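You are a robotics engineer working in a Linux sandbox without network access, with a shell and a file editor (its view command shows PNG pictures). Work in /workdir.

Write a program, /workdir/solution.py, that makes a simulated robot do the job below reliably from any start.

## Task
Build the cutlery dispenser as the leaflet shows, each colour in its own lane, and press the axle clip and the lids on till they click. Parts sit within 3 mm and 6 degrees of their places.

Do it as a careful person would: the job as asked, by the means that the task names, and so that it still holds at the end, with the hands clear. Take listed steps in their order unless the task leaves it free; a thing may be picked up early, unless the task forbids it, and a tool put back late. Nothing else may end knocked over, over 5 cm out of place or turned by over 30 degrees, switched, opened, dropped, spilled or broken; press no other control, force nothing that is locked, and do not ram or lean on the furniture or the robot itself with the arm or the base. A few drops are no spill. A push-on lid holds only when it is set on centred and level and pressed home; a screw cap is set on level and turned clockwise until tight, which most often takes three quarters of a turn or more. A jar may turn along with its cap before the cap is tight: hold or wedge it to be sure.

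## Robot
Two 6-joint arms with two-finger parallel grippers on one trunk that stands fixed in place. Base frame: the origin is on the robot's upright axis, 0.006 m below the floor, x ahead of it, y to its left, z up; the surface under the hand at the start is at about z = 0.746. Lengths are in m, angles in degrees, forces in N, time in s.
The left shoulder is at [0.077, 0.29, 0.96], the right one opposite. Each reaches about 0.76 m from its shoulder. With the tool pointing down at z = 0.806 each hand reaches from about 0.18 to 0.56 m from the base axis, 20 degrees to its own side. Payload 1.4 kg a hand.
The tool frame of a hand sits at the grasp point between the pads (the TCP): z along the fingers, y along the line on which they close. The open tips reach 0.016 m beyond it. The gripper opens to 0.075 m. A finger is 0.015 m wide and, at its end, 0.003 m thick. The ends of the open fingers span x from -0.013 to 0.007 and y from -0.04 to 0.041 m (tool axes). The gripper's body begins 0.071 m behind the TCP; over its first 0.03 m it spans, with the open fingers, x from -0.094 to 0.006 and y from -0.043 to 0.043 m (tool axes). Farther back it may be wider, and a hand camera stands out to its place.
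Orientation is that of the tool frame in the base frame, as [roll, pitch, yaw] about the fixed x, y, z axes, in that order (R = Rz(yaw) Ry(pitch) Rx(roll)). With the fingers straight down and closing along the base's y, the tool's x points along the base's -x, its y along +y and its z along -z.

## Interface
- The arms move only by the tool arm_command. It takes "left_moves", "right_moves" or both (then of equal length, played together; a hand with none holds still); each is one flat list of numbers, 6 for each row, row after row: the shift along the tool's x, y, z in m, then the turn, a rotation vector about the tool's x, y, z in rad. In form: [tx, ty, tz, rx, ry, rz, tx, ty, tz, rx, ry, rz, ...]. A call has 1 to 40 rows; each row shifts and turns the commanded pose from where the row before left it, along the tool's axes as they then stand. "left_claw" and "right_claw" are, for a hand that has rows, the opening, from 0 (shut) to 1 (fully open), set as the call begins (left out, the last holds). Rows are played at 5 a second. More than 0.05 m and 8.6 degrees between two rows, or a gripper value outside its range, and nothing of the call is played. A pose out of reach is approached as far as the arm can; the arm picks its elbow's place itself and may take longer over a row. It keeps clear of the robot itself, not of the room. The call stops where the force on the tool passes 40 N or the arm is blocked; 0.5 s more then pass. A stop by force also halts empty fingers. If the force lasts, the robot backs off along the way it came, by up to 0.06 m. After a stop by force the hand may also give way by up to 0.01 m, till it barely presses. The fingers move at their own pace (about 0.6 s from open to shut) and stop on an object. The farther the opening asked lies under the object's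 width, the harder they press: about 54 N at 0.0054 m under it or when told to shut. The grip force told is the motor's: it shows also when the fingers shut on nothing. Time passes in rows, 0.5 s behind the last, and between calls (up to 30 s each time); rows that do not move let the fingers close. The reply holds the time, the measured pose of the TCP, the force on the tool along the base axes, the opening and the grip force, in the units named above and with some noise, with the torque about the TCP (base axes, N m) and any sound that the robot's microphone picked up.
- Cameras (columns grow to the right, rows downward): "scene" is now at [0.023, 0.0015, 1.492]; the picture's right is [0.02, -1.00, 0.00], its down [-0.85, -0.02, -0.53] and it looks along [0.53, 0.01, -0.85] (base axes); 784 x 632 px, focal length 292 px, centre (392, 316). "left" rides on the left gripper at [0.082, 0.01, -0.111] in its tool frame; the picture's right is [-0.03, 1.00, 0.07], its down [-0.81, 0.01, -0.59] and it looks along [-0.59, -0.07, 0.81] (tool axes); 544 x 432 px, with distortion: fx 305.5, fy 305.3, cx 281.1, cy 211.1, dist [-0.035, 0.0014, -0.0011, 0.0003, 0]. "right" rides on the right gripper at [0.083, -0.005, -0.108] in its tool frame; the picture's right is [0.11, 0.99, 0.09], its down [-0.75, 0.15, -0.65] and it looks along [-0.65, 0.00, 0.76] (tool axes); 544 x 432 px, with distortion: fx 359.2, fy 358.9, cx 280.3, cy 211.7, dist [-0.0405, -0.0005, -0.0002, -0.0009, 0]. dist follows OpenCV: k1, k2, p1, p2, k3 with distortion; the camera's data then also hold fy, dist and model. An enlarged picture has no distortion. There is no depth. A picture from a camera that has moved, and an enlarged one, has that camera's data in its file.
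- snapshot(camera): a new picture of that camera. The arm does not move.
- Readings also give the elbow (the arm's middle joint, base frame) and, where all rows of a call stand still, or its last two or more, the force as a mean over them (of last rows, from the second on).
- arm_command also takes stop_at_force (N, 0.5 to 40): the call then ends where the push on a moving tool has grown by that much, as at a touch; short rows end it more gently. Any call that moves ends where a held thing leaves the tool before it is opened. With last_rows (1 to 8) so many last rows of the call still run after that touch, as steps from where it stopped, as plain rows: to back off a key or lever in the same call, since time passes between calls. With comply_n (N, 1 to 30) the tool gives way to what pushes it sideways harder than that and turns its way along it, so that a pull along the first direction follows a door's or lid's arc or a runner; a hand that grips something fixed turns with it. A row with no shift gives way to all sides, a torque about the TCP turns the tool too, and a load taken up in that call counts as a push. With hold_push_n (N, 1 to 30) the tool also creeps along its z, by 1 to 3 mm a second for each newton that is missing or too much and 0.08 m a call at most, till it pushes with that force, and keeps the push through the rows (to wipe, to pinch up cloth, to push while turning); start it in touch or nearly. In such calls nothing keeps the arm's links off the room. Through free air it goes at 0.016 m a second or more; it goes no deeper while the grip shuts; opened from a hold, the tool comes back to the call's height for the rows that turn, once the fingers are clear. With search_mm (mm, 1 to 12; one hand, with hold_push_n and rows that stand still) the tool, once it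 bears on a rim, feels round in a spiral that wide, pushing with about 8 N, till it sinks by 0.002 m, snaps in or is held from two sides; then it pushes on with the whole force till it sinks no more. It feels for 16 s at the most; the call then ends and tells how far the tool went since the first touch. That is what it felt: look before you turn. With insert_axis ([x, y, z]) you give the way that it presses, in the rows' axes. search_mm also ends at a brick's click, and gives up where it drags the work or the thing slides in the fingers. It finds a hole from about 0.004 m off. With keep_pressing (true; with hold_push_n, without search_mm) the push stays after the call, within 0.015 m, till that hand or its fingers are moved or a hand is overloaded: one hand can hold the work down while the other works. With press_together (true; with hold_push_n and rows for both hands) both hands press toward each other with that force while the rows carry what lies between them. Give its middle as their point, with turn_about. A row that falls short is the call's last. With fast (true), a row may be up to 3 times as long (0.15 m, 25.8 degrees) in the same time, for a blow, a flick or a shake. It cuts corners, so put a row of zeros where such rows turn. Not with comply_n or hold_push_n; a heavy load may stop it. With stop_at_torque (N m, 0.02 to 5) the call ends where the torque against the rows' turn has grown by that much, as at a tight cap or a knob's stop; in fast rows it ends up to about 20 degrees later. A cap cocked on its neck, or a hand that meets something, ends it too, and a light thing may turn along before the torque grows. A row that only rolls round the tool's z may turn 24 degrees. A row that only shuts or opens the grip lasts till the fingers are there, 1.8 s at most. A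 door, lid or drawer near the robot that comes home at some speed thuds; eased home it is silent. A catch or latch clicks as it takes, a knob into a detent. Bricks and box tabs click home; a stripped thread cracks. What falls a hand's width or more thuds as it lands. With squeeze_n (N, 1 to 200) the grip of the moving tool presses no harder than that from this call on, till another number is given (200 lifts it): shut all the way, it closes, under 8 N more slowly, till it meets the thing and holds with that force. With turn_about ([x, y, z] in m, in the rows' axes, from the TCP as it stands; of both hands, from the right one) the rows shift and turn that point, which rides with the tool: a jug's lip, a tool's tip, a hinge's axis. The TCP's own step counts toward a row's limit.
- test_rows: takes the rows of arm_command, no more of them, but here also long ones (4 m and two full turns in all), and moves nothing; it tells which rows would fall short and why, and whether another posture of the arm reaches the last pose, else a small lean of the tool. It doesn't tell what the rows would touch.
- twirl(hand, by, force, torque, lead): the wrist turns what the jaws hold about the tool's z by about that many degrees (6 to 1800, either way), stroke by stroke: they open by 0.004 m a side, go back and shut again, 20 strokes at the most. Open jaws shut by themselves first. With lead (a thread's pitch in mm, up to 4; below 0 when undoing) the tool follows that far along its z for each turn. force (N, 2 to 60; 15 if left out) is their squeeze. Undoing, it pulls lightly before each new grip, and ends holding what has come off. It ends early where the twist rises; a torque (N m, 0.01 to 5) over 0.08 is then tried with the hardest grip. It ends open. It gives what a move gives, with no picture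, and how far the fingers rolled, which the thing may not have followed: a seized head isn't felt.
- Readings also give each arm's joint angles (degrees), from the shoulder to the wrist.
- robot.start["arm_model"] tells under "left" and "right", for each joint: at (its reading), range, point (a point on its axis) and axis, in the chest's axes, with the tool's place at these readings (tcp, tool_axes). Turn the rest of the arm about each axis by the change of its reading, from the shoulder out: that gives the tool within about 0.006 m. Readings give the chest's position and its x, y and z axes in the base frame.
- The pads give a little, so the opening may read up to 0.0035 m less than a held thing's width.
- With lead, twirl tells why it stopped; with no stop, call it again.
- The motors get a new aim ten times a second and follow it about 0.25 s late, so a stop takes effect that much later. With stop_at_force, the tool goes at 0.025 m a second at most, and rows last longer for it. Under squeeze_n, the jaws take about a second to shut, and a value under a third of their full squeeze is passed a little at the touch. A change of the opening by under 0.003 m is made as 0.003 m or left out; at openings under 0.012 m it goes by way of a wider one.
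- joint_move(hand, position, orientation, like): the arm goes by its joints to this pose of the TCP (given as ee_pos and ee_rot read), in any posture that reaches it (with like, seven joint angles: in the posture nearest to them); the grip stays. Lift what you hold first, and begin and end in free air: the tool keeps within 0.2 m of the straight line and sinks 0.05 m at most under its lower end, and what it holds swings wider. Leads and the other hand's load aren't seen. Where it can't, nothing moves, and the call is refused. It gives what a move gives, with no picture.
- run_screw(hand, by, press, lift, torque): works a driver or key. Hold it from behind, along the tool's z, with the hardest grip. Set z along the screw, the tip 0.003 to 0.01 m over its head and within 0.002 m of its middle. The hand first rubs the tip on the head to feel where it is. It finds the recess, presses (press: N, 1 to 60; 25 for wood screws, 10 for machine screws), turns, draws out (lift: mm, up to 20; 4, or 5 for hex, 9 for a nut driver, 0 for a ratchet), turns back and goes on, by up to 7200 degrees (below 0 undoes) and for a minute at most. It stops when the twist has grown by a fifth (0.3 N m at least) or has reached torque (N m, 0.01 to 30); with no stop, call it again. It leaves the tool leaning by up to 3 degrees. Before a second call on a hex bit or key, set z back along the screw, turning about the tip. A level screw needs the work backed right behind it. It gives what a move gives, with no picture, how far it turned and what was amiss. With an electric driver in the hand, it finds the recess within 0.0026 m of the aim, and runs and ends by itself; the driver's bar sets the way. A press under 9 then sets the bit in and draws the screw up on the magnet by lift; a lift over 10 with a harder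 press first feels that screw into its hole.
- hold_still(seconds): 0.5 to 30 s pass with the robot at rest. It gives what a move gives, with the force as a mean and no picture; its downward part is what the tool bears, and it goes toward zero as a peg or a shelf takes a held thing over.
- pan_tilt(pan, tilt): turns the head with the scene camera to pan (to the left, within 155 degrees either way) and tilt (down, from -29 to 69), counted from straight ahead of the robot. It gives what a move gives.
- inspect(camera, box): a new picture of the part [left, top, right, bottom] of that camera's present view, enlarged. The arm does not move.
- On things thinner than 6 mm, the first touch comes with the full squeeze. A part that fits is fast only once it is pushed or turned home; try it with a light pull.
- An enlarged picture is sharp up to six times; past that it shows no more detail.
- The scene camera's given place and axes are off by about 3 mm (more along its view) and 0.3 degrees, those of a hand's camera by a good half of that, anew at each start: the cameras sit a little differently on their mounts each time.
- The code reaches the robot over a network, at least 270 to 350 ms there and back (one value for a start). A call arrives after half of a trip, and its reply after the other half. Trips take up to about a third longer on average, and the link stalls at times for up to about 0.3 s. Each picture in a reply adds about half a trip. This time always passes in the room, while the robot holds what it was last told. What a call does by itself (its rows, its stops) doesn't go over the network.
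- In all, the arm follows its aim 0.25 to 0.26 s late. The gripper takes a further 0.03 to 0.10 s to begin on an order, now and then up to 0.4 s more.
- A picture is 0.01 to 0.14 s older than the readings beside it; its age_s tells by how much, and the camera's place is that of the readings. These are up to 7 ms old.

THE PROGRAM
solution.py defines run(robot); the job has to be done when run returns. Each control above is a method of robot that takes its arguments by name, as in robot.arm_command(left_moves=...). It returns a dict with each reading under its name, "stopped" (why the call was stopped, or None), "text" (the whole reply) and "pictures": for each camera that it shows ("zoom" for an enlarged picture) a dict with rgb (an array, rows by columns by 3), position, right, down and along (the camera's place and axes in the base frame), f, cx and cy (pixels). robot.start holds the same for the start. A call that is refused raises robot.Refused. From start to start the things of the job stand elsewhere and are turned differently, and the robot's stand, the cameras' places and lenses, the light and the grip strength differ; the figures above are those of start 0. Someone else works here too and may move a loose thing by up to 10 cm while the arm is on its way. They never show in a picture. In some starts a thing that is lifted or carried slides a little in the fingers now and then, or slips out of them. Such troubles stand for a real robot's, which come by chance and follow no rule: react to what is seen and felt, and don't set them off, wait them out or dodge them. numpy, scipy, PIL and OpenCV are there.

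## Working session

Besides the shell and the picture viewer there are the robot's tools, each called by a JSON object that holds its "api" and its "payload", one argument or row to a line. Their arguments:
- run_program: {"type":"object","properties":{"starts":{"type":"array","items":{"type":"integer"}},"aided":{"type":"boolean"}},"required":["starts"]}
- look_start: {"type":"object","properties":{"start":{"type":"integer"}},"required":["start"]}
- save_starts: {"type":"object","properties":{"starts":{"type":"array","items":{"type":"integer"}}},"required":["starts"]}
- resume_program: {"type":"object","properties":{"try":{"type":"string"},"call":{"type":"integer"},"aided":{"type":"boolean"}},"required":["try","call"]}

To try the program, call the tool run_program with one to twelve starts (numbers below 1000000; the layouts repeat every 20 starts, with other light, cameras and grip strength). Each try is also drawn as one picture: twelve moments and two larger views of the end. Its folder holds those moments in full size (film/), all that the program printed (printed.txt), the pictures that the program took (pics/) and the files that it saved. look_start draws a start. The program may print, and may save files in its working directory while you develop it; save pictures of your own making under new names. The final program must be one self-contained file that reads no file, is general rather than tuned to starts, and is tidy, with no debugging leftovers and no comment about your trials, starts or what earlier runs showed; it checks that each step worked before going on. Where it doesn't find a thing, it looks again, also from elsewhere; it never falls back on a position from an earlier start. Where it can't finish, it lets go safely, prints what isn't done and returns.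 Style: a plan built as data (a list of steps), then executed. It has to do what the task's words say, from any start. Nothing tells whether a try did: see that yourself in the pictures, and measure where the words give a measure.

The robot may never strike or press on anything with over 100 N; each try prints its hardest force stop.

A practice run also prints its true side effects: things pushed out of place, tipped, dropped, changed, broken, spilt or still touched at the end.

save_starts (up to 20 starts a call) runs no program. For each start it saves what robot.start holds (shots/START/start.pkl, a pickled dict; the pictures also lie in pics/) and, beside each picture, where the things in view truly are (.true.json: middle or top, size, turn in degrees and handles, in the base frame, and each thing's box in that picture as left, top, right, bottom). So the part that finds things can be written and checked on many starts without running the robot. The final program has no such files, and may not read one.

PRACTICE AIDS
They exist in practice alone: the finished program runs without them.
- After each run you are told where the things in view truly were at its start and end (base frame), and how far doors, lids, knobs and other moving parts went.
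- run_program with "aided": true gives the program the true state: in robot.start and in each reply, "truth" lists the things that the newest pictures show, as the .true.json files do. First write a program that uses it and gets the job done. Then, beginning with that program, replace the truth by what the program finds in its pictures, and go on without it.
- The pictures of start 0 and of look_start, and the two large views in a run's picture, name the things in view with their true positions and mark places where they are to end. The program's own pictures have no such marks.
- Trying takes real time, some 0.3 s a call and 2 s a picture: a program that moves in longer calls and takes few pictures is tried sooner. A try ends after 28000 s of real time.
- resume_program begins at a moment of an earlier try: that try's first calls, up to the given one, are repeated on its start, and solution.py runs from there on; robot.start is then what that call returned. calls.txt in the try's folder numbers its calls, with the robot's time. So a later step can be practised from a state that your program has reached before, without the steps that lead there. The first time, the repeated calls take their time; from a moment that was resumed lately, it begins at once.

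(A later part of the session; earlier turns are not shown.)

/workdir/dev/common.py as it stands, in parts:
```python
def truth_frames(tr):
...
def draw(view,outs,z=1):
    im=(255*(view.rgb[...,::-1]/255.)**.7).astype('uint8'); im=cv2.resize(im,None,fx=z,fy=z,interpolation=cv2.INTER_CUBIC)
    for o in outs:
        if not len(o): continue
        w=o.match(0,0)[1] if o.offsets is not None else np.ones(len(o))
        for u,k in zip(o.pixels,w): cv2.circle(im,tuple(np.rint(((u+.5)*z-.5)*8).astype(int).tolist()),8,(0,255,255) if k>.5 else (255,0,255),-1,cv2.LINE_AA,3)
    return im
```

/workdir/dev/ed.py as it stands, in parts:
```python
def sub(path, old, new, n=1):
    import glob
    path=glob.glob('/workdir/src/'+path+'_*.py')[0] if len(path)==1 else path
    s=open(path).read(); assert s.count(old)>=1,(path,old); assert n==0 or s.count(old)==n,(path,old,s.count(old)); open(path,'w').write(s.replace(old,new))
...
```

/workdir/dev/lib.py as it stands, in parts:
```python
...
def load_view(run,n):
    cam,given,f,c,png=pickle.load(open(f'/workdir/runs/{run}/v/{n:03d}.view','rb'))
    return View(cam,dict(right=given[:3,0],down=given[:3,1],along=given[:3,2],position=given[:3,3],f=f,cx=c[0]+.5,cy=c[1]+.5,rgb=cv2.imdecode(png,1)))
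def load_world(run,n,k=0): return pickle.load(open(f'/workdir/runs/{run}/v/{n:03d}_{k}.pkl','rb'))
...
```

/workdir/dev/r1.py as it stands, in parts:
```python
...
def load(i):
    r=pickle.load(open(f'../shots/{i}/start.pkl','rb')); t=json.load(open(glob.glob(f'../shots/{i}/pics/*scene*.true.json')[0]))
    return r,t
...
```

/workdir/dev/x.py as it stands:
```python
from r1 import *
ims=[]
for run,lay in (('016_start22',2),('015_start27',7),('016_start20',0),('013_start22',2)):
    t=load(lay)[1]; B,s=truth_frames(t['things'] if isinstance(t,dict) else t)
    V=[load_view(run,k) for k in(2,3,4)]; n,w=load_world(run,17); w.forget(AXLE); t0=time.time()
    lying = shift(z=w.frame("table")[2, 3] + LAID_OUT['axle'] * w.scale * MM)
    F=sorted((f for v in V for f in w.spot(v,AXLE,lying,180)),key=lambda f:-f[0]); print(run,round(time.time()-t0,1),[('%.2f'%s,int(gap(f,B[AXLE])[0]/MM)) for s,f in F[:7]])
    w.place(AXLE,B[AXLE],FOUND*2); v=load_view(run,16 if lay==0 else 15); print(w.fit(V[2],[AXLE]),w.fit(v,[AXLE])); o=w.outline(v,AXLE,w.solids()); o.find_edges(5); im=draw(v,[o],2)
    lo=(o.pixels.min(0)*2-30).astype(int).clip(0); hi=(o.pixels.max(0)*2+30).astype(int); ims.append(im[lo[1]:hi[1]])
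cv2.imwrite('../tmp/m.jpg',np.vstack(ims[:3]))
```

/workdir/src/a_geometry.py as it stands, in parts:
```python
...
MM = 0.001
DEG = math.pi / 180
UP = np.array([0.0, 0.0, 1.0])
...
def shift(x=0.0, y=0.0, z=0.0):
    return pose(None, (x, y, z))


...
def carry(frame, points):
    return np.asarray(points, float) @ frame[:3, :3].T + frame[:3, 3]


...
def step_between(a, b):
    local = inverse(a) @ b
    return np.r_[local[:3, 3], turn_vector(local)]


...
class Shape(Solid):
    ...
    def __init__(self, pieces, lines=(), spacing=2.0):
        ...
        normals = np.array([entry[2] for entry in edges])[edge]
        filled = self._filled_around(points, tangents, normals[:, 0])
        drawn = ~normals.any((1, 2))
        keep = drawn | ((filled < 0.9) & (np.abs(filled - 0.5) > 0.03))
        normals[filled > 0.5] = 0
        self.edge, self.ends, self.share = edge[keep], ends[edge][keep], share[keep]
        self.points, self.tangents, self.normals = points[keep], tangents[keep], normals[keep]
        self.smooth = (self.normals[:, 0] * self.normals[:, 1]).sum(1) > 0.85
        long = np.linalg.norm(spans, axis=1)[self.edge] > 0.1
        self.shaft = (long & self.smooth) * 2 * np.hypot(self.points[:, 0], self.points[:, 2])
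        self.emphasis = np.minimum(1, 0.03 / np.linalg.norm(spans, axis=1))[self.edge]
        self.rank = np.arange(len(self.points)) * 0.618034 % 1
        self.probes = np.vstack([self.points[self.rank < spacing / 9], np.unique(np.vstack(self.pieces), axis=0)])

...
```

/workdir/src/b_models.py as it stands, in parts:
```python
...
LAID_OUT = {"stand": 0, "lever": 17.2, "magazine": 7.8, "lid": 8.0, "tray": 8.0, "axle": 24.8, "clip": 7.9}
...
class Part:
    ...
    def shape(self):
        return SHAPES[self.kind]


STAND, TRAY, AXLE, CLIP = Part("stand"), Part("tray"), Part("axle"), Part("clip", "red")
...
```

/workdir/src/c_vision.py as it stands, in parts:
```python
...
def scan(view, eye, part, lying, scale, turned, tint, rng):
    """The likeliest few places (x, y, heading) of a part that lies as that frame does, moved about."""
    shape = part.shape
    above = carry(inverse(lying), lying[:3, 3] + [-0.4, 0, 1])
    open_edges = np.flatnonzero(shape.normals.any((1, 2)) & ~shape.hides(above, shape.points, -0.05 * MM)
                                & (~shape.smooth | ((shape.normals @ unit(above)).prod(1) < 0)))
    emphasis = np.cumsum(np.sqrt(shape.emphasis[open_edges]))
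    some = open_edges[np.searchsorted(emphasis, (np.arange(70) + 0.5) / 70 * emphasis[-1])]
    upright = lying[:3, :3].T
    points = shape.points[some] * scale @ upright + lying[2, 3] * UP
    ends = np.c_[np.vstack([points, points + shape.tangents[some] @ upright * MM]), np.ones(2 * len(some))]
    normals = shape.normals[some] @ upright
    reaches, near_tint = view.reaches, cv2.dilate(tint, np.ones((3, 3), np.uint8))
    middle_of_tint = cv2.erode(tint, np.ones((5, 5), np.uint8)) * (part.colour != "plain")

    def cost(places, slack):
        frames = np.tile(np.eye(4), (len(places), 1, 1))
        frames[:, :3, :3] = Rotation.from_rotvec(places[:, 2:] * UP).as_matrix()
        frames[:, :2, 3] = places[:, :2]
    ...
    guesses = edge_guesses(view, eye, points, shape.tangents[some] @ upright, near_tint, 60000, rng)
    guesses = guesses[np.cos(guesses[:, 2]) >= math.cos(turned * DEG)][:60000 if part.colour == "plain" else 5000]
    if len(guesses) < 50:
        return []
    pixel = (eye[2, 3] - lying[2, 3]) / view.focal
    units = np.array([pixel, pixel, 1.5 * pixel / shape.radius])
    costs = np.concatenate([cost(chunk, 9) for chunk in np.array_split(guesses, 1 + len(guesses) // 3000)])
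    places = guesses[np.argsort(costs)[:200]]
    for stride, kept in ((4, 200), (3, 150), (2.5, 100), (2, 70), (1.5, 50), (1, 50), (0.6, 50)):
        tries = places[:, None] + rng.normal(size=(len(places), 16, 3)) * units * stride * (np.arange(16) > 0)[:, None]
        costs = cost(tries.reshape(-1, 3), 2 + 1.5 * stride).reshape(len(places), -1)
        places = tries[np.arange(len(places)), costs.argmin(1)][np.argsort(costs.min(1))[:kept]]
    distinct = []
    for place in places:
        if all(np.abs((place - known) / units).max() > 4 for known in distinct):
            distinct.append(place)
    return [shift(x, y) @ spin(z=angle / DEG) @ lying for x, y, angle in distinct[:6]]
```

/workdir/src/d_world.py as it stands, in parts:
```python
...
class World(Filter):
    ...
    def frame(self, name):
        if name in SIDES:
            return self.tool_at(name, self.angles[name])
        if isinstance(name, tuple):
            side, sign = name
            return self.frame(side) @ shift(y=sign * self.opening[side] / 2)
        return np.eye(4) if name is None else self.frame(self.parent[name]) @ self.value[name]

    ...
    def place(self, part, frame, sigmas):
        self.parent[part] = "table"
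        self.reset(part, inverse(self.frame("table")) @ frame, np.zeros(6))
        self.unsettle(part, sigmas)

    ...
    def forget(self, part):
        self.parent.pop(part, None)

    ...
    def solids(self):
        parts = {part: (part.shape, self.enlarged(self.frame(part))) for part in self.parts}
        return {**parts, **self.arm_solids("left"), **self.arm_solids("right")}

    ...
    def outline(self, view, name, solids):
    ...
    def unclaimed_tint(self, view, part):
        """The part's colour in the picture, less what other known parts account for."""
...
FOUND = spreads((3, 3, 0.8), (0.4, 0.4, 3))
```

```bash
cd /workdir && cat src/h_builder.py; cat dev/try1.py dev/harness.py lg
```

```text
# ---------------------------------------------------------------- the work

FINGERTIPS = box((-12, 12), (-12, 12), [10]) * MM
PRESSING_POINT = np.array([5.6, 0, 16]) * MM
HANDOVER_COST = 2.5
ONE_SIDE_FIRST = ((-2.5, -2, 6), (-2.5, -2, -4), (-2, 6, -5), (-1, 3, -9))
SLID = spreads((4, 0.4, 4), (0.7, 7, 0.7))


class Builder:
    """Carries out the steps of the plan."""

    def __init__(self, robot):
        self.robot = robot
        self.world = World(robot.start)
        self.eyes, self.planner = Eyes(robot, self.world), Planner(self.world)
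        self.arms = {side: Arm(robot, self.world, side) for side in SIDES}
        self.lanes, self.turned, self.grips = {}, {}, {}

    # ---- getting ready

    def survey(self, parts):
        """Finds every part and reads the lanes' colours."""
        for arm in self.arms.values():
            arm.jump(resting(arm.side))
        self.robot.pan_tilt(pan=0, tilt=55)
        self.eyes.view("scene")
        views = self.eyes.overview()
        kinds = ["stand", "lid", "magazine", "lever", "tray", "axle", "clip"]
        for part in sorted([STAND, *parts], key=lambda part: kinds.index(part.kind)):
            if self.eyes.locate(part, views, 60 if part == STAND else 180) and part.kind in RESTS:
                self.world.rests[part.kind] = self.world.frame(part)
        self.lanes = self.eyes.lanes()

    def calibrate(self, arm):
        """Learns an arm's errors from how its camera sees the fingers and the kit."""
        world, side = self.world, arm.side
        inward = -1 if side == "left" else 1
        middle = carry(world.frame(STAND), [0, 0, 0.05])
        for aside, yaw, tilt, distance in ((0, 25, 28, 0.4), (0, 60, 15, 0.33), (0.15, -5, 20, 0.36)):
            target = self.planner.viewpoint(side, middle - [0, inward * aside, 0], inward * yaw, tilt, distance)
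            arm.travel(self.planner.route(side, target))
            view = self.eyes.view(side)
            world.fit(view, [(side, 1), (side, -1)])
            world.fit(view, world.parts)
        self.park(arm)

    def park(self, arm):
        if gap(arm.tool, resting(arm.side))[0] > 0.05:
            arm.travel(self.planner.route(arm.side, resting(arm.side)))

    # ---- where parts belong

    def seat(self, part):
        """The frame that the part has in the finished dispenser."""
        world, lane = self.world, self.lanes.get(part.colour, 0)
        base, place = world.frame(STAND), {
            "tray": (TRAY_X, 0, TRAY_Z),
            "lever": (BORE_X, lane, BORE_Z),
            "axle": (BORE_X, -SIDE, BORE_Z),
            "clip": (BORE_X, SIDE + 5, 55.2),
            "magazine": ((POCKET_FRONT + POCKET_BACK) / 2, lane, DECK),
            "lid": (0, 0, MAGAZINE_HEIGHT - LID_SKIRT)}[part.kind]
        if part.kind == "lid":
            base = world.frame(Part("magazine", part.colour))
        return base @ world.sized(shift(*place)) @ self.turned.get(part, pose())

    def short_of_seat(self, part, distance):
        return self.seat(part) @ shift(*np.multiply(HANDLING[part.kind].way_out, distance))

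    def depth(self, part):
        return HANDLING[part.kind].depth * self.world.scale * MM

    def way_to_go(self, part):
        return step_between(self.seat(part), self.world.frame(part))[:3] @ HANDLING[part.kind].way_out

    def is_seated(self, part):
        gaps = [gap(self.seat(part) @ likeness, self.world.frame(part)) for likeness in HANDLING[part.kind].likenesses]
        return any(distance < 2.3 * MM and angle < 5.5 * DEG for distance, angle in gaps)

    # ---- taking parts

    def fetch(self, part, spare=0.0):
        """Gets the part into a hand that can seat it, if need be by way of the other, and returns that arm."""
        world, planner = self.world, self.planner
        here, there = world.frame(part), self.short_of_seat(part, spare)
        takes = planner.holds(part, [here, raised(here, 0.04)])
        puts = planner.holds(part, [there, raised(there, 0.035), self.short_of_seat(part, self.depth(part) + 0.02)])
        ways = [(take, put) for take in takes for put in puts if take.side != put.side or take.grip is put.grip]
        ways.sort(key=lambda way: way[0].cost + way[1].cost + HANDOVER_COST * (way[0].side != way[1].side))
        for take, put in ways:
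            passed = pose() if take.side == put.side else planner.passing(take.side, part, take.grip, put.grip)
            if passed is not None:
                self.turned[part] = self.turned.get(part, pose()) @ put.likeness
                arm = self.grasp(part, take)
                self.lift(arm, part)
                if take.side != put.side:
                    world.relabel(part, passed)
                    self.hand_over(arm, self.arms[put.side], part, put.grip)
                return self.arms[put.side]
        raise Setback(f"no grip serves for the {part}")

    def grasp(self, part, hold):
        world, arm, grip = self.world, self.arms[hold.side], hold.grip

        def target(height):
            return raised(world.frame(part) @ grip.tool(world), height)

        world.relabel(part, hold.likeness)
        self.park(self.arms[other(arm.side)])
        arm.travel(self.planner.route(arm.side, target(0.04)), grip.opening(world))
        for height, doubt in ((0.03, 3), (0.005, 0.5)):
            view = self.eyes.view(arm.side)
            world.fit(view, [known for known in world.parts if known != part])
            world.unsettle(part, spreads((doubt, doubt, 0.3), (0.2, 0.2, doubt)))
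            if (self.eyes.match(view, part) or 0) < world.GOOD_MATCH:
                world.forget(part)
                raise Setback(f"the {part} is not where it was")
            arm.glide(target(height))
        self.eyes.match(self.eyes.view(arm.side), part)
        arm.settle(target(0), FINGERTIPS, np.eye(3), 1.2 * MM)
        self.close_on(arm, part, grip)
        return arm

    def lift(self, arm, part):
        world = self.world
        arm.glide(raised(arm.tool, 0.035), thrust=Arm.NO_THRUST)
        self.eyes.rematch(self.eyes.view(arm.side), part, SLID, arm.tool)
        for loose in world.parts:
            if world.parent[loose] == "table" and gap(world.frame(loose), arm.tool)[0] < 0.3 and loose != STAND:
                world.unsettle(loose, spreads((1.5, 1.5, 0), (0, 0, 0.5)))

    def hand_over(self, giver, taker, part, grip):
        world, planner = self.world, self.planner

        def target(distance):
            return drawn_back(world.frame(part) @ grip.tool(world), distance)

        meeting = planner.meeting(giver.side, part, inverse(world.value[part]), grip.tool(world))
        if meeting is None:
            raise Setback("the hands cannot meet")
        giver.travel(planner.route(giver.side, meeting), pace=0.025)
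        taker.travel(planner.route(taker.side, target(0.05)), grip.opening(world))
        for distance in (0.025, 0.004, 0):
            for arm in (giver, taker):
                self.eyes.match(self.eyes.view(arm.side), part)
            if distance:
                taker.glide(target(distance))
        taker.settle(target(0), FINGERTIPS, np.eye(3), MM)
        self.close_on(taker, part, grip)
        giver.set_fingers(self.grips[giver.side].opening(world))
        giver.load = Arm.EMPTY
        giver.glide(drawn_back(giver.tool, 0.05))
        self.park(giver)

    def close_on(self, arm, part, grip):
        world, handling = self.world, HANDLING[part.kind]
        arm.set_fingers(0, handling.squeeze)
        if abs(arm.opening + MM - grip.width * world.scale * MM) > 3.5 * MM:
            arm.set_fingers(grip.opening(world))
            raise Setback(f"the fingers missed the {part}")
        world.attach(part, arm.side)
        world.unsettle(part, spreads((1, 3, 1), 2.5), arm.tool)
        pads = world.frame(part) @ grip.tool(world)
        squared = [1, 3, 5]
        rates = np.linalg.solve(twists(pads), twists(world.frame(part))) @ world.picker(part)
        world.observe(rates[squared], step_between(pads, arm.tool)[squared], spreads(0.5, 1)[squared])
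        self.grips[arm.side] = grip
        arm.load = handling.weight, carry(world.value[part], part.shape.middle * world.scale)

    def let_go(self, arm, carrier):
        world, part = self.world, self.world.held(arm.side)
        if arm.pressure.any():
            arm.push(arm.tool, *Arm.NO_THRUST)
        world.attach(part, carrier)
        world.unsettle(part, spreads(1, 0.001 / part.shape.radius / DEG))
        arm.set_fingers(self.grips[arm.side].opening(world))
        arm.load = Arm.EMPTY

    # ---- seating parts

    def watch(self, arm, part):
        """Looks at the held part, which may have slid in the fingers, and at where it is to go."""
        world = self.world
        world.unsettle(part, SLID / 15, arm.tool)
        world.unsettle(STAND, spreads((0.3, 0.3, 0.05), (0.01, 0.01, 0.05)))
        built = [known for known in world.parts if STAND in (known, world.parent[known])]
        leading = carry(world.frame(part), HANDLING[part.kind].leading * world.scale * MM)
        for camera, points in ((arm.side, leading[:1] if part == AXLE else None), ("scene", self.eyes.corners(part))):
            view = self.eyes.view(camera, points)
            world.fit(view, built)
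            self.eyes.rematch(view, part, SLID, arm.tool)

    def line_up(self, arm, part, offset):
        """Brings the held part to an offset from the mouth of its seat."""
        world, handling = self.world, HANDLING[part.kind]

        def aim():
            way = self.seat(part)[:3, :3] @ handling.way_out
            return (self.short_of_seat(part, self.depth(part)) @ offset @ inverse(world.value[part]),
                    carry(world.value[part], handling.leading * world.scale * MM), np.eye(3) - 0.7 * np.outer(way, way))

        self.watch(arm, part)
        arm.glide(aim()[0], 0.005)
        for _ in range(3):
            self.watch(arm, part)
            if arm.correction(*aim())[0] < 1.3 * handling.tolerance * MM:
                break
            arm.settle(*aim(), handling.tolerance * MM)

    def guide(self, arm, part, frame, force=(0, 0, 0)):
        """Moves the held part toward a frame, where it may touch, and adds a force along its axes."""
        held = self.world.value[part]
        point = carry(held, HANDLING[part.kind].leading.mean(0) * self.world.scale * MM)
        arm.glide(frame @ inverse(held), 0.004, (frame[:3, :3] @ force, point))

    def slide_in(self, arm, part, spare):
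        """Slides the held part on until a spare distance is left, wiggling it where it sticks."""
        depth, way_out, stalls = self.depth(part), np.array(HANDLING[part.kind].way_out), 0
        while stalls < 6:
            to_go = self.way_to_go(part)
            if to_go < spare + (1.5 if stalls else 0.5) * MM:
                return True
            stride = 0.005 if stalls else np.clip(depth - to_go, 0.005, 0.007 + depth / 15)
            wiggle = turn(2.4 * stalls * way_out)[:, 1 if way_out[2] else 2] * (stalls > 1)
            force = min(stalls, 4) * (0.4 * wiggle - (0.4 + 3 * depth) * way_out)
            self.guide(arm, part, self.short_of_seat(part, max(to_go - stride, spare - 0.002)), force)
            stalls = stalls + 1 if self.way_to_go(part) > to_go - max(MM, 0.3 * min(stride, to_go - spare)) else 0
        return False

    def insert(self, arm, part, spare=0.0):
        """Lines the held part up with its seat and slides it in, up to a spare distance."""
        world, handling, depth = self.world, HANDLING[part.kind], self.depth(part)
        way_out = np.array(handling.way_out)
        outward = np.sign(self.seat(part)[:2, 1] @ (self.seat(part)[:2, 3] - arm.chain.points[0, :2]))
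        if handling.dip:
            entry = [shift(*np.array([x, y * outward, z]) * MM) @ spin(x=-handling.dip * outward) for x, y, z in ONE_SIDE_FIRST]
        else:
            entry = [shift(*way_out * out * MM) for out in (4, -1, -5)]
        start = self.short_of_seat(part, depth + 0.014) @ entry[0]
        arm.travel(self.planner.route(arm.side, start @ inverse(world.value[part])), pace=0.025)
        for _ in range(4):
            self.line_up(arm, part, entry[0])
            for offset in entry[1:]:
                self.guide(arm, part, self.short_of_seat(part, depth) @ offset)
            if self.slide_in(arm, part, spare):
                return
            self.watch(arm, part)
            self.guide(arm, part, self.short_of_seat(part, depth + 0.014))
        raise Setback(f"the {part} does not go in")

    def check(self, arm, part):
        """Draws the open hand up and looks whether the part sits in its place."""
        world = self.world
        arm.glide(raised(arm.tool, 0.035))
        for camera, points in ((arm.side, None), ("scene", self.eyes.corners(part))):
            view = self.eyes.view(camera, points)
            world.fit(view, [STAND])
            self.eyes.match(view, part)
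        if not self.is_seated(part):
            raise Setback(f"the {part} is not in its place")

    def put_in(self, part):
        arm = self.fetch(part)
        self.insert(arm, part)
        self.let_go(arm, STAND)
        self.check(arm, part)

    def thread(self, part):
        """Leads the axle far enough into its bores to stay there."""
        spare = 0.56 * self.depth(part)
        arm = self.fetch(part, spare)
        self.insert(arm, part, spare)
        self.let_go(arm, STAND)
        arm.glide(raised(arm.tool, 0.035))

    def push_home(self, part):
        here = self.world.frame(part)
        self.turned[part] = self.turned[part] @ spin(y=step_between(self.seat(part), here)[4] / DEG)
        holds = self.planner.holds(part, [here, raised(here, 0.04), self.seat(part), raised(self.seat(part), 0.035)])
        if not holds:
            raise Setback(f"no grip serves for the {part}")
        arm = self.grasp(part, holds[0])
        self.turned[part] = self.turned[part] @ holds[0].likeness
        self.slide_in(arm, part, -0.003)
        self.let_go(arm, STAND)
        self.check(arm, part)

    # ---- pressing

    def bear_down(self, arm, target, point):
        """Presses harder and harder until there is a click, and tells whether there was one."""
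        clicks = arm.clicks
        for force in (4, 9, 14, 19, 24, 28, 32):
            arm.push(target, -force * UP, point)
            if arm.clicks > clicks:
                break
        arm.push(arm.tool, np.zeros(3), point, rows=6)
        return arm.clicks > clicks

    def snap_on(self, part):
        world, arm = self.world, self.fetch(part)
        self.insert(arm, part, 0.008)
        self.bear_down(arm, self.seat(part) @ inverse(world.value[part]), carry(world.value[part], [0, 0, 0.01]))
        self.let_go(arm, STAND)
        self.check(arm, part)

    def set_on(self, part):
        arm = self.fetch(part)
        self.insert(arm, part, 0.005)
        self.let_go(arm, Part("magazine", part.colour))
        arm.glide(raised(arm.tool, 0.035))
        self.eyes.match(self.eyes.view(arm.side), part)

    def press_on(self, part):
        world, planner, seat = self.world, self.planner, self.seat(part)
        hold = planner.holds(part, [seat, raised(seat, 0.035)], PRESSES)[0]
        side, grip = hold.side, hold.grip
        world.relabel(part, hold.likeness)
        self.turned[part] = self.turned[part] @ hold.likeness
        arm = self.arms[side]
        self.park(self.arms[other(side)])
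        arm.travel(planner.route(side, raised(world.frame(part), 0.025) @ grip.tool(world)))
        arm.set_fingers(0.022)
        view = self.eyes.view(side)
        world.fit(view, [known for known in world.parts if known != part])
        self.eyes.match(view, part)
        arm.glide(raised(world.frame(part), 0.003) @ grip.tool(world))
        self.bear_down(arm, self.seat(part) @ grip.tool(world), PRESSING_POINT)
        world.unsettle(part, spreads((1, 1, 4), 1))
        self.check(arm, part)
def run(robot):
    os.makedirs('v',exist_ok=True); robot=Tap(robot); b=STATE['b']=Builder(robot)
    b.survey([Part(k,c) for k in('magazine','lid','lever') for c in COLOURS]+[TRAY,AXLE,CLIP]); log(b.lanes,b.world.scale,len(b.world.parts))
    for a in b.arms.values(): b.calibrate(a); log(b.world.value[a.side,'offsets']/DEG,b.world.scale)
    steps=[('put_in',p) for p in [TRAY]+[Part('lever',c) for c in COLOURS]]+[('thread',AXLE),('push_home',AXLE),('snap_on',CLIP)]+[('put_in',Part('magazine',c)) for c in COLOURS[::-1]]+[(a,Part('lid',c)) for c in COLOURS for a in('set_on','press_on')]
    for a,p in steps:
        checkpoint(b,a+'_'+str(p))
        try: getattr(b,a)(p)
        except Setback as e: log('SETBACK',e); print(e); break
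    checkpoint(b,'end')
import pickle,time,sys,os,traceback
np.set_printoptions(precision=2,suppress=True,linewidth=200)
LOG=open('log.txt','w'); STATE=dict(clock=0,calls=0,pic=0,depth=0,truth=None,view=None)
def log(*a): print('%4.0f'%STATE['clock'],' '*STATE['depth'],*a,file=LOG,flush=True)
class Tap:
    def __init__(s,r): s.r=r; s.start=r.start; s.Refused=r.Refused
    def __getattr__(s,n):
        if n.startswith('__'): raise AttributeError(n)
        def f(**k):
            STATE['calls']+=1
            r=getattr(s.r,n)(**k); STATE['clock']=r.get('clock',STATE['clock'])
            if r.get('truth') and r.get('pictures') and k.get('camera')=='scene': STATE['truth']=r['truth']
            odd=[l for l in r['text'].split('\n') if n in('arm_command','joint_move','hold_still') and not l.startswith(('clock','left_','right_','chest','head','left joints','right joints'))]
            if odd: log('TEXT',odd,r['stopped'])
            return r
        return f
    def __reduce__(s): return (type(None),())
def short(a):
    if isinstance(a,Arm): return a.side
    if isinstance(a,Grip): return 'grip(%s z%s c%.1f)'%(a.corner[:3,3].round(0),a.corner[:3,2].round(2),a.cost)
    if isinstance(a,np.ndarray) and a.shape==(4,4): return str((a[:3,3]*1000).round(0))
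    if isinstance(a,list): return '[..]'
    return '%.4f'%a if isinstance(a,float) else str(a)
def trace(cls,name,after=None):
    g=getattr(cls,name,None)
    if g is None: return
    def f(s,*a,**k):
        if not after: log(name,*map(short,a))
        STATE['depth']+=1
        try: r=g(s,*a,**k)
        finally: STATE['depth']-=1
        if after: after(s,r,*a,**k)
        return r
    setattr(cls,name,f)
U=np.r_[[MM]*3,[DEG]*3]
def rel(p):
    b=STATE['b']
    try: return (step_between(b.seat(p),b.world.frame(p))/U).round(1)
    except Exception: return ''
def a_follow(s,r,postures,opening=None,thrust=None):
    p=s.world.held(s.side)
    log('mv',s.side[0],len(postures),'' if thrust is None else 'T%.0f'%np.linalg.norm(thrust[0]),'err',((postures[-1]-s.angles)/DEG).round(1),'F',np.round(s.reply[s.side+'_contact_force']),rel(p) if p else '')
def a_push(s,r,target,force,point,**k):
    p=s.world.held(s.side)
    log('push',s.side[0],force,'F',s.reply[s.side+'_contact_force'],'tip',(carry(s.tool,point)/MM).round(1),'rot',(step_between(target,s.tool)/U)[3:].round(1),rel(p) if p else '')
MOVES=[]
_follow=Arm.follow
def follow(s,postures,opening=None,thrust=None):
    free=thrust is None; q0,a0,b0,c0=s.angles.copy(),s.aim.copy(),s.extra_friction.copy(),s.bias.copy(); _follow(s,postures,opening,thrust)
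    MOVES.append((s.side,free,q0,a0,np.array(postures),s.aim.copy(),s.angles.copy(),b0,c0))
Arm.follow=follow
def flush():
    if STATE['view'] is not None:
        v,O=STATE['view']; cv2.imwrite('v/%03d.jpg'%STATE['pic'],draw(v,O.values()),[1,88]); STATE['view']=None
def a_view(s,v,*a,**k):
    flush(); STATE['pic']+=1; v.n=STATE['pic']; STATE['view']=v,{}
    pickle.dump((v.camera,v.given,v.focal,v.centre,cv2.imencode('.png',v.rgb)[1]),open('v/%03d.view'%v.n,'wb'))
_fit=World.fit
def fit(s,view,names,keep=True):
    if not keep: return _fit(s,view,names,keep)
    view.k=getattr(view,'k',-1)+1; pickle.dump((names,s),open('v/%03d_%d.pkl'%(view.n,view.k),'wb'))
    cam=view.camera+' camera'; before={n:inverse(s.frame(cam))@s.frame(n) for n in names}
    r=_fit(s,view,names,keep); sol=s.solids(); t=[]
    for n,sc in r.items():
        o=s.outline(view,n,sol); d,a=gap(before[n],inverse(s.frame(cam))@s.frame(n)); t.append('%s %.2f/%d'%(str(n)[:9],sc,len(o))+(' d%.1f a%.1f'%(d/MM,a/DEG) if not t else ''))
        if len(o): o.find_edges(5)
        if STATE['view'] and STATE['view'][0] is view: STATE['view'][1][n]=o
    if t: log('fit #%d'%view.n,view.camera[0],', '.join(t[:4]))
    return r
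World.fit=fit
for n in [k for k,v in vars(Builder).items() if callable(v) and k not in('__init__','seat','short_of_seat','depth','way_to_go','is_seated','watch','built','ways_to_seat','ways_to_take')]: trace(Builder,n)
trace(Builder,'watch',lambda s,r,arm,p,*a,**k:log('watch',rel(p),'sd',(s.world.doubt(p,STAND)/U).round(1)))
def a_seated(s,r,p):
    t=''
    if STATE['truth']:
        B,_=truth_frames(STATE['truth'])
        if p in B and STAND in B: t='true %s'%(step_between(B[STAND]@inverse(s.world.frame(STAND))@s.seat(p,0),B[p])/U).round(1)
    log('SEATED',p,r,rel(p),t)
trace(Builder,'is_seated',a_seated)
trace(Arm,'follow',a_follow); trace(Arm,'push',a_push); trace(Eyes,'view',a_view)
trace(Arm,'settle',lambda s,r,*a,**k:log('settled %.2f'%(r/MM)))
trace(Arm,'set_fingers',lambda s,r,*a,**k:log('fingers',a,s.opening,s.reply[s.side+'_gripper_force']))
def checkpoint(b,name):
    flush(); pickle.dump(MOVES,open('moves.pkl','wb')); pickle.dump(b,open('ck_%s.pkl'%name.replace(' ','_'),'wb')); log('CHECKPOINT',name,'call',STATE['calls'])
def restore(robot,path):
    b=pickle.load(open(path,'rb')); b.robot=b.eyes.robot=robot
    for a in b.arms.values(): a.robot=robot
    return b
import types; _m=types.ModuleType('sol'); sys.modules['sol']=_m
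for _c in (Builder,World,Arm,Eyes,Planner,Part,Grip,Chain,View): _c.__module__='sol'; setattr(_m,_c.__name__,_c)
#!/bin/bash
# lg run from to [pattern to drop]
awk -v a=$2 -v b=$3 '$1>=a && $1<=b' /workdir/runs/$1/log.txt | sed -E 's/ +/ /g; s/\[ /[/g; s/ \]/]/g; s/dq (\[[^]]*\] )?//; s/\. / /g; s/\.\]/]/g; s/-0([] ])/0\1/g' | { if [ "$E" = 1 ]; then cat; else sed -E 's/err \[[^]]*\] //'; fi; } | grep -Ev "${4:-^$}" | cut -c1-${W:-170}
```

```bash
cd /workdir && sed -i 's/s.seat(p,0)/s.seat(p)/' dev/harness.py && cat dev/lib.py dev/r1.py dev/common.py dev/ed.py mk.sh
```

```text
import os,glob,pickle,time,json,sys
os.environ['OPENBLAS_NUM_THREADS']='1'
for _f in sorted(glob.glob('/workdir/src/*.py')): exec(compile(open(_f).read(),_f,'exec'))
np.set_printoptions(precision=2,suppress=True,linewidth=170)
exec(open('/workdir/dev/common.py').read())
sys.modules['sol']=sys.modules[__name__]
def load_view(run,n):
    cam,given,f,c,png=pickle.load(open(f'/workdir/runs/{run}/v/{n:03d}.view','rb'))
    return View(cam,dict(right=given[:3,0],down=given[:3,1],along=given[:3,2],position=given[:3,3],f=f,cx=c[0]+.5,cy=c[1]+.5,rgb=cv2.imdecode(png,1)))
def load_world(run,n,k=0): return pickle.load(open(f'/workdir/runs/{run}/v/{n:03d}_{k}.pkl','rb'))
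def load_b(run,name='end'): return pickle.load(open(f'/workdir/runs/{run}/ck_{name}.pkl','rb'))
def why(b,side,part,grip,frames):
    w,pl=b.world,b.planner; q=w.posture(side,np.array(frames)@grip.tool(w)); sl=w.chain[side].slack(q)
    if sl.min()<-50: return 'far'
    obs={p:(p.shape,w.enlarged(w.frame(p))) for p in w.parts if p!=part}; obs['ped']=PEDESTAL,pose(); obs.update({k:(RESTS[k],w.enlarged(f)) for k,f in w.rests.items()})
    S=w.arm_solids(side,q,grip.opening(w))
    c=sorted([(round(float(o.clearance(s,np.linalg.inv(f)@fr,.03).min())*1000,1),str(n)[-10:],str(k)) for n,(s,fr) in S.items() for k,(o,f) in obs.items()]+[(round(float(pl.room([v],[]))*1000,1),str(n)[-10:],'table') for n,v in S.items()])
    return 'slack %s q%s %s'%(sl.round(),(q[sl.argmin()]/DEG).round(),c[:2])
from lib import *
def load(i):
    r=pickle.load(open(f'../shots/{i}/start.pkl','rb')); t=json.load(open(glob.glob(f'../shots/{i}/pics/*scene*.true.json')[0]))
    return r,t
if __name__=='__main__':
  for i in range(20):
    r,t=load(i)
    if i==0: print(type(t), list(t)[:5] if isinstance(t,dict) else t[0], {k:v for k,v in r['pictures']['left'].items() if k!='rgb'})
    B,s=truth_frames(t['things'] if isinstance(t,dict) else t); ch={sd:Chain(r['arm_model'][sd],r['chest position']) for sd in SIDES}
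    if i==0:
        for sd in SIDES:
            q=np.radians([20,30,60,40,70,50]); print((ch[sd].solve(ch[sd].tool(q))-q)/DEG)
    S=shift(.015)@B[STAND]
    def least(sd,p,up,yaw=0):
        for t in range(0,95,5):
            if all(ch[sd].slack(ch[sd].solve(S@hand_at(np.array(p)*MM*s+[0,0,u],yaw,t)))>6 for u in(0,up)): return '%2d'%t
        return '--'
    print('%2d'%i,'lid',' '.join(least('left',(30,l,172),.02)+'/'+least('right',(30,l,172),.02) for l in LANES),' mag',' '.join(least('left',(35,l,155),.04) for l in LANES),
      ' mid',' '.join(least('left',(90,l,155),.04) for l in LANES),' lever',least('left',(-50,-66,80),.04),' clip',least('left',(-10,110,100),.03),least('right',(-15,110,95),.025),least('right',(-10,105,95),.025,90),' tray',least('right',(-93,0,28),.04,90))
def truth_frames(tr):
    if isinstance(tr,list): tr={t['name']:t for t in tr}
    B={}
    s=np.mean([tr['dispenser stand']['size'][1]/.3,tr['dispenser stand']['size'][0]/.229]) if 'dispenser stand' in tr else 1
    for n,t in tr.items():
        c=np.array(t['centre']); w=n.split(); y=t['yaw']+90; col=w[0] if w[0] in HUES else 'plain'
        y2=(y+90)%180-90
        if w[-1]=='stand': k,T='stand',shift(*c)@spin(z=y)@shift(*(-s*MM*np.array([48.3,9.5,39.5])))
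        elif w[-1]=='lever': k,T='lever',shift(*c)@spin(z=y)@shift(*(-s*MM*np.array([-17,0,8])))
        elif w[-1]=='axle': k,T='axle',shift(*c)@spin(z=t['yaw']+180)@shift(0,-s*.1057,0)
        elif w[-1] in('magazine','lid','tray','clip'): k,T=w[-1],shift(*c)@spin(z=y2)@shift(z=-t['size'][2]/2)
        else: continue
        B[Part(k,'red' if k=='clip' else col)]=T
    return B,s
def draw(view,outs,z=1):
    im=(255*(view.rgb[...,::-1]/255.)**.7).astype('uint8'); im=cv2.resize(im,None,fx=z,fy=z,interpolation=cv2.INTER_CUBIC)
    for o in outs:
        if not len(o): continue
        w=o.match(0,0)[1] if o.offsets is not None else np.ones(len(o))
        for u,k in zip(o.pixels,w): cv2.circle(im,tuple(np.rint(((u+.5)*z-.5)*8).astype(int).tolist()),8,(0,255,255) if k>.5 else (255,0,255),-1,cv2.LINE_AA,3)
    return im
def sub(path, old, new, n=1):
    import glob
    path=glob.glob('/workdir/src/'+path+'_*.py')[0] if len(path)==1 else path
    s=open(path).read(); assert s.count(old)>=1,(path,old); assert n==0 or s.count(old)==n,(path,old,s.count(old)); open(path,'w').write(s.replace(old,new))
def redef(path, name, new, indent='    '):
    """replace a whole def"""
    import glob,re
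    path=glob.glob('/workdir/src/'+path+'_*.py')[0] if len(path)==1 else path
    s=open(path).read(); m=list(re.finditer(r'^%sdef %s\(.*\n(?:(?:%s[ ]+.*)?\n)*'%(indent,name,indent),s,re.M)); assert len(m)==1,(name,len(m))
    old=m[0].group(0); tail=old[len(old.rstrip('\n')):]
    open(path,'w').write(s[:m[0].start()]+(new.strip('\n')+tail if new else '')+s[m[0].end():])
#!/bin/sh
cd /workdir; if [ -n "$1" ]; then cat src/*.py dev/common.py dev/harness.py dev/$1.py > solution.py; else cat src/*.py > solution.py; fi; python3 -m py_compile solution.py
```

View /workdir/tmp/m.jpg

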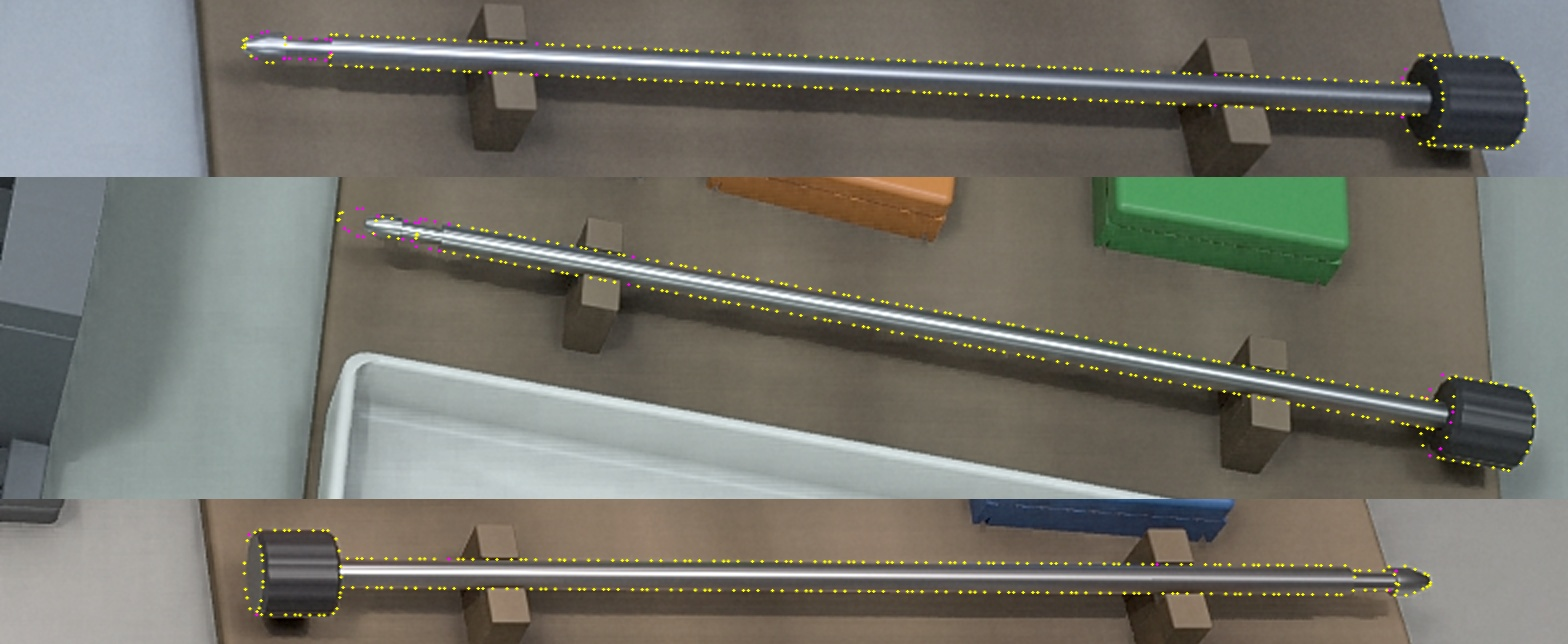

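```bash
cd /workdir && cat > /tmp/e.py <<'E'
exec(open('dev/ed.py').read())
sub('c','''    shape = part.shape
    above =''','''    shape = part.shape
    lying = shift(*-carry(lying, shape.middle * scale)[:2]) @ lying
    above =''')
sub('c','''    points = shape.points[some] * scale @ upright + lying[2, 3] * UP
''','''    points = carry(lying, shape.points[some] * scale)
''')
sub('c','''    for stride, kept in ((4, 200), (3, 150), (2.5, 100), (2, 70), (1.5, 50), (1, 50), (0.6, 50)):
        tries = places[:, None] + rng.normal(size=(len(places), 16, 3)) * units * stride * (np.arange(16) > 0)[:, None]
''','''    lengthwise = np.linalg.svd(points[:, :2] - points[:, :2].mean(0))[2][0] @ [1, 1j] * shape.radius
    for stride, kept in ((4, 200), (3, 150), (3, 100), (2.5, 100), (2, 70), (2, 70), (1.5, 50), (1, 50), (0.6, 50)):
        tries = places[:, None] + rng.normal(size=(len(places), 28, 3)) * units * stride * (np.arange(28) > 12)[:, None]
        # A long part fits almost as well when it is slid lengthwise or turned end for end.
        slides = np.exp(1j * places[:, 2:]) * lengthwise * rng.normal(0, 0.2, (len(places), 12))
        tries[:, :12] += np.stack([slides.real, slides.imag, np.resize([0, math.pi * (turned > 90)], slides.shape)], -1)
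''')
E
python3 /tmp/e.py && cd dev && python3 x.py
```

```text
016_start22 3.7 [('0.84', 5), ('0.69', 233), ('0.55', 1064), ('0.55', 1058), ('0.55', 1065), ('0.54', 503), ('0.53', 1061)]
{Part(kind='axle', colour='plain'): np.float64(0.848539018164851)} {Part(kind='axle', colour='plain'): np.float64(0.7702034206980144)}
015_start27 3.4 [('0.74', 192), ('0.74', 192), ('0.71', 198), ('0.70', 199), ('0.68', 195), ('0.53', 1039), ('0.53', 1039)]
{Part(kind='axle', colour='plain'): np.float64(0.8044891380607669)} {Part(kind='axle', colour='plain'): np.float64(0.7208862828088857)}
016_start20 3.4 [('0.83', 12), ('0.83', 12), ('0.63', 435), ('0.54', 849), ('0.54', 850), ('0.51', 833), ('0.50', 851)]
{Part(kind='axle', colour='plain'): np.float64(0.8264080866614236)} {Part(kind='axle', colour='plain'): np.float64(0.8568138444179806)}
013_start22 3.2 [('0.83', 10), ('0.83', 10), ('0.72', 231), ('0.70', 233), ('0.68', 238), ('0.55', 1066), ('0.52', 1065)]
{Part(kind='axle', colour='plain'): np.float64(0.7875125765155172)} {Part(kind='axle', colour='plain'): np.float64(0.7019626355327393)}
```

```bash
cd /workdir/dev && cat > x2.py <<'E'
from r1 import *
run,lay='015_start27',7
t=load(lay)[1]; B,s=truth_frames(t['things'] if isinstance(t,dict) else t)
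v=load_view(run,4); n,w=load_world(run,17); w.forget(AXLE); print(w.scale,s,w.frame('table')[2,3],B[STAND][2,3])
lying = shift(z=w.frame("table")[2, 3] + LAID_OUT['axle'] * w.scale * MM)
O=[]
for f in scan(v,w.frame('scene camera'),AXLE,lying,w.scale,180,w.unclaimed_tint(v,AXLE),w.rng):
    print((step_between(B[AXLE],f)/np.r_[[MM]*3,[DEG]*3]).round())
    w.place(AXLE,f,FOUND); O.append(w.outline(v,AXLE,w.solids()))
im=draw(v,O[:1],2); p,_=v.edges; e=np.zeros(v.rgb.shape,np.uint8); e[p[:,1],p[:,0]]=255; e[...,2]|=(w.unclaimed_tint(v,AXLE)<.5).astype('uint8')*120
e=cv2.resize(e,None,fx=2,fy=2); lo=(O[0].pixels.min(0)*2-90).astype(int).clip(0); hi=(O[0].pixels.max(0)*2+90).astype(int)
cv2.imwrite('../tmp/m.jpg',np.hstack([x[lo[1]:hi[1],lo[0]:hi[0]] for x in(im,e)]))
E
python3 x2.py
```

```text
0.9593827680278155 0.9394323144104804 0.7355540653848613 0.749892423580786
[ 10. 198. -15.   0.   0. 179.]
[ 10. 198. -15.   0.   0. 179.]
[ 10. 192. -15.   0.   0. 179.]
[ 10. 195. -15.   0.   0. 179.]
[ 10. 192. -15.   0.   0. 179.]
[-92. 192. -15.   0.   0. 179.]
```

View /workdir/tmp/m.jpg

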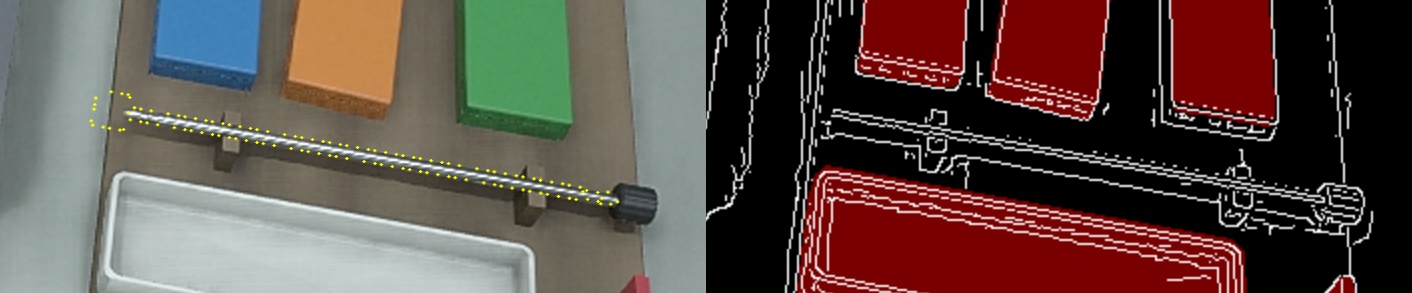

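```bash
cd /workdir && cat > /tmp/e.py <<'E'
exec(open('dev/ed.py').read())
sub('a','''        long = np.linalg.norm(spans, axis=1)[self.edge] > 0.1
        self.shaft = (long & self.smooth) * 2 * np.hypot(self.points[:, 0], self.points[:, 2])
        self.emphasis = np.minimum(1, 0.03 / np.linalg.norm(spans, axis=1))[self.edge]
''','''        lengths = np.linalg.norm(spans, axis=1)[self.edge]
        self.shaft = ((lengths > 0.1) & self.smooth) * 2 * np.hypot(self.points[:, 0], self.points[:, 2])
        self.emphasis = np.minimum(1, np.minimum(0.03 / lengths, (lengths / 0.004) ** 3))
''')
E
python3 /tmp/e.py && cd dev && python3 x.py | cut -c1-150
```

```text
016_start22 3.4 [('0.85', 5), ('0.85', 6), ('0.76', 232), ('0.66', 234), ('0.59', 506), ('0.58', 507), ('0.57', 1064)]
{Part(kind='axle', colour='plain'): np.float64(0.855240466595929)} {Part(kind='axle', colour='plain'): np.float64(0.7748583548404185)}
015_start27 3.1 [('0.86', 25), ('0.75', 191), ('0.75', 192), ('0.70', 199), ('0.70', 198), ('0.69', 199), ('0.52', 1041)]
{Part(kind='axle', colour='plain'): np.float64(0.7988818378317458)} {Part(kind='axle', colour='plain'): np.float64(0.7259851056773627)}
016_start20 3.2 [('0.84', 12), ('0.64', 435), ('0.59', 415), ('0.59', 416), ('0.54', 850), ('0.54', 850), ('0.52', 281)]
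{Part(kind='axle', colour='plain'): np.float64(0.8405095845690392)} {Part(kind='axle', colour='plain'): np.float64(0.8542888814380374)}
013_start22 3.1 [('0.85', 10), ('0.85', 10), ('0.75', 233), ('0.75', 230), ('0.60', 513), ('0.59', 514), ('0.57', 1072)]
{Part(kind='axle', colour='plain'): np.float64(0.8373298563887566)} {Part(kind='axle', colour='plain'): np.float64(0.750934128425907)}
```

```bash
cd /workdir && ./mk.sh try1
```

```text
(no output)
```

{"api": "run_program", "payload": {
  "starts": [22,27],
  "aided": true
}}

```text
start 22: the program ran to its end; ended at 318 s after 188 calls; force stops 0; side effects: dispenser lever orange is still touched; picture: runs/018_start22/film.png
truly, at the start (base frame, m): dispenser stand middle [0.554, 0.014, 0.772], turned -81.0 degrees; catch tray middle [0.342, -0.284, 0.752], turned 87.0 degrees; green lever middle [0.356, 0.379, 0.758], turned -100.0 degrees; green magazine middle [0.535, 0.222, 0.798], turned -60.0 degrees; orange lever middle [0.375, 0.195, 0.758], turned -84.0 degrees; orange magazine middle [0.517, 0.383, 0.798], turned -74.0 degrees; blue lever middle [0.365, 0.255, 0.758], turned -74.0 degrees; blue magazine middle [0.523, 0.303, 0.798], turned -70.0 degrees; lever axle middle [0.408, -0.317, 0.758], turned 177.0 degrees; green magazine lid middle [0.547, -0.323, 0.749], turned -84.0 degrees; orange magazine lid middle [0.536, -0.247, 0.749], turned 99.0 degrees; blue magazine lid middle [0.543, -0.415, 0.749], turned 89.0 degrees; axle clip middle [0.337, -0.405, 0.763], turned 97.0 degrees; axle board middle [0.474, -0.32, 0.746], turned -93.0 degrees; magazine board middle [0.479, 0.29, 0.74], turned -84.0 degrees
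truly, at the end (base frame, m): dispenser stand middle [0.554, 0.014, 0.772], turned -81.0 degrees; catch tray middle [0.439, -0.014, 0.751], turned -81.0 degrees; green lever middle [0.468, 0.06, 0.808], turned -81.0 degrees; green magazine middle [0.535, 0.222, 0.798], turned -60.0 degrees; orange lever middle [0.469, -0.008, 0.85], turned -81.0 degrees; orange magazine middle [0.517, 0.383, 0.798], turned -74.0 degrees; blue lever middle [0.365, 0.255, 0.758], turned -75.0 degrees; blue magazine middle [0.523, 0.303, 0.798], turned -70.0 degrees; lever axle middle [0.408, -0.317, 0.758], turned 177.0 degrees; green magazine lid middle [0.547, -0.323, 0.749], turned -84.0 degrees; orange magazine lid middle [0.536, -0.247, 0.749], turned 99.0 degrees; blue magazine lid middle [0.543, -0.415, 0.749], turned 89.0 degrees; axle clip middle [0.337, -0.405, 0.763], turned 97.0 degrees; magazine board middle [0.479, 0.29, 0.74], turned -84.0 degrees; axle board middle [0.474, -0.32, 0.746], turned -93.0 degrees; cutlery dispenser leaflet middle [0.858, -0.103, 0.864], turned -102.0 degrees
the orange lever does not go in

start 27: the program ran to its end; ended at 522 s after 307 calls; force stops 0; side effects: dispenser lever blue is still touched; picture: runs/018_start27/film.png
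truly, at the start (base frame, m): dispenser stand middle [0.55, -0.039, 0.787], turned -103.0 degrees; catch tray middle [0.419, -0.266, 0.769], turned 78.0 degrees; green lever middle [0.393, 0.201, 0.774], turned -66.0 degrees; green magazine middle [0.561, 0.381, 0.81], turned 105.0 degrees; orange lever middle [0.379, 0.279, 0.774], turned -69.0 degrees; orange magazine middle [0.563, 0.225, 0.81], turned 115.0 degrees; blue lever middle [0.375, 0.342, 0.774], turned -72.0 degrees; blue magazine middle [0.556, 0.311, 0.81], turned 99.0 degrees; lever axle middle [0.473, -0.305, 0.774], turned 168.0 degrees; green magazine lid middle [0.581, -0.39, 0.766], turned 78.0 degrees; orange magazine lid middle [0.591, -0.318, 0.766], turned 73.0 degrees; blue magazine lid middle [0.608, -0.253, 0.766], turned 78.0 degrees; axle clip middle [0.393, -0.388, 0.778], turned 78.0 degrees; magazine board middle [0.498, 0.288, 0.758], turned -79.0 degrees; axle board middle [0.531, -0.318, 0.763], turned -102.0 degrees
truly, at the end (base frame, m): dispenser stand middle [0.559, -0.04, 0.787], turned -103.0 degrees; catch tray middle [0.454, -0.024, 0.768], turned -103.0 degrees; green lever middle [0.503, 0.028, 0.819], turned -104.0 degrees; green magazine middle [0.563, 0.385, 0.81], turned 103.0 degrees; orange lever middle [0.489, -0.034, 0.819], turned -103.0 degrees; orange magazine middle [0.561, 0.229, 0.81], turned 114.0 degrees; blue lever middle [0.478, -0.08, 0.845], turned -103.0 degrees; blue magazine middle [0.556, 0.315, 0.81], turned 98.0 degrees; lever axle middle [0.473, -0.305, 0.774], turned 168.0 degrees; green magazine lid middle [0.581, -0.39, 0.766], turned 78.0 degrees; orange magazine lid middle [0.591, -0.318, 0.766], turned 73.0 degrees; blue magazine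 lid middle [0.608, -0.253, 0.766], turned 78.0 degrees; axle clip middle [0.393, -0.388, 0.778], turned 78.0 degrees; axle board middle [0.531, -0.318, 0.763], turned -102.0 degrees; magazine board middle [0.497, 0.294, 0.758], turned -81.0 degrees; cutlery dispenser leaflet middle [0.901, 0.002, 0.883], turned -112.0 degrees
the blue lever does not go in
```

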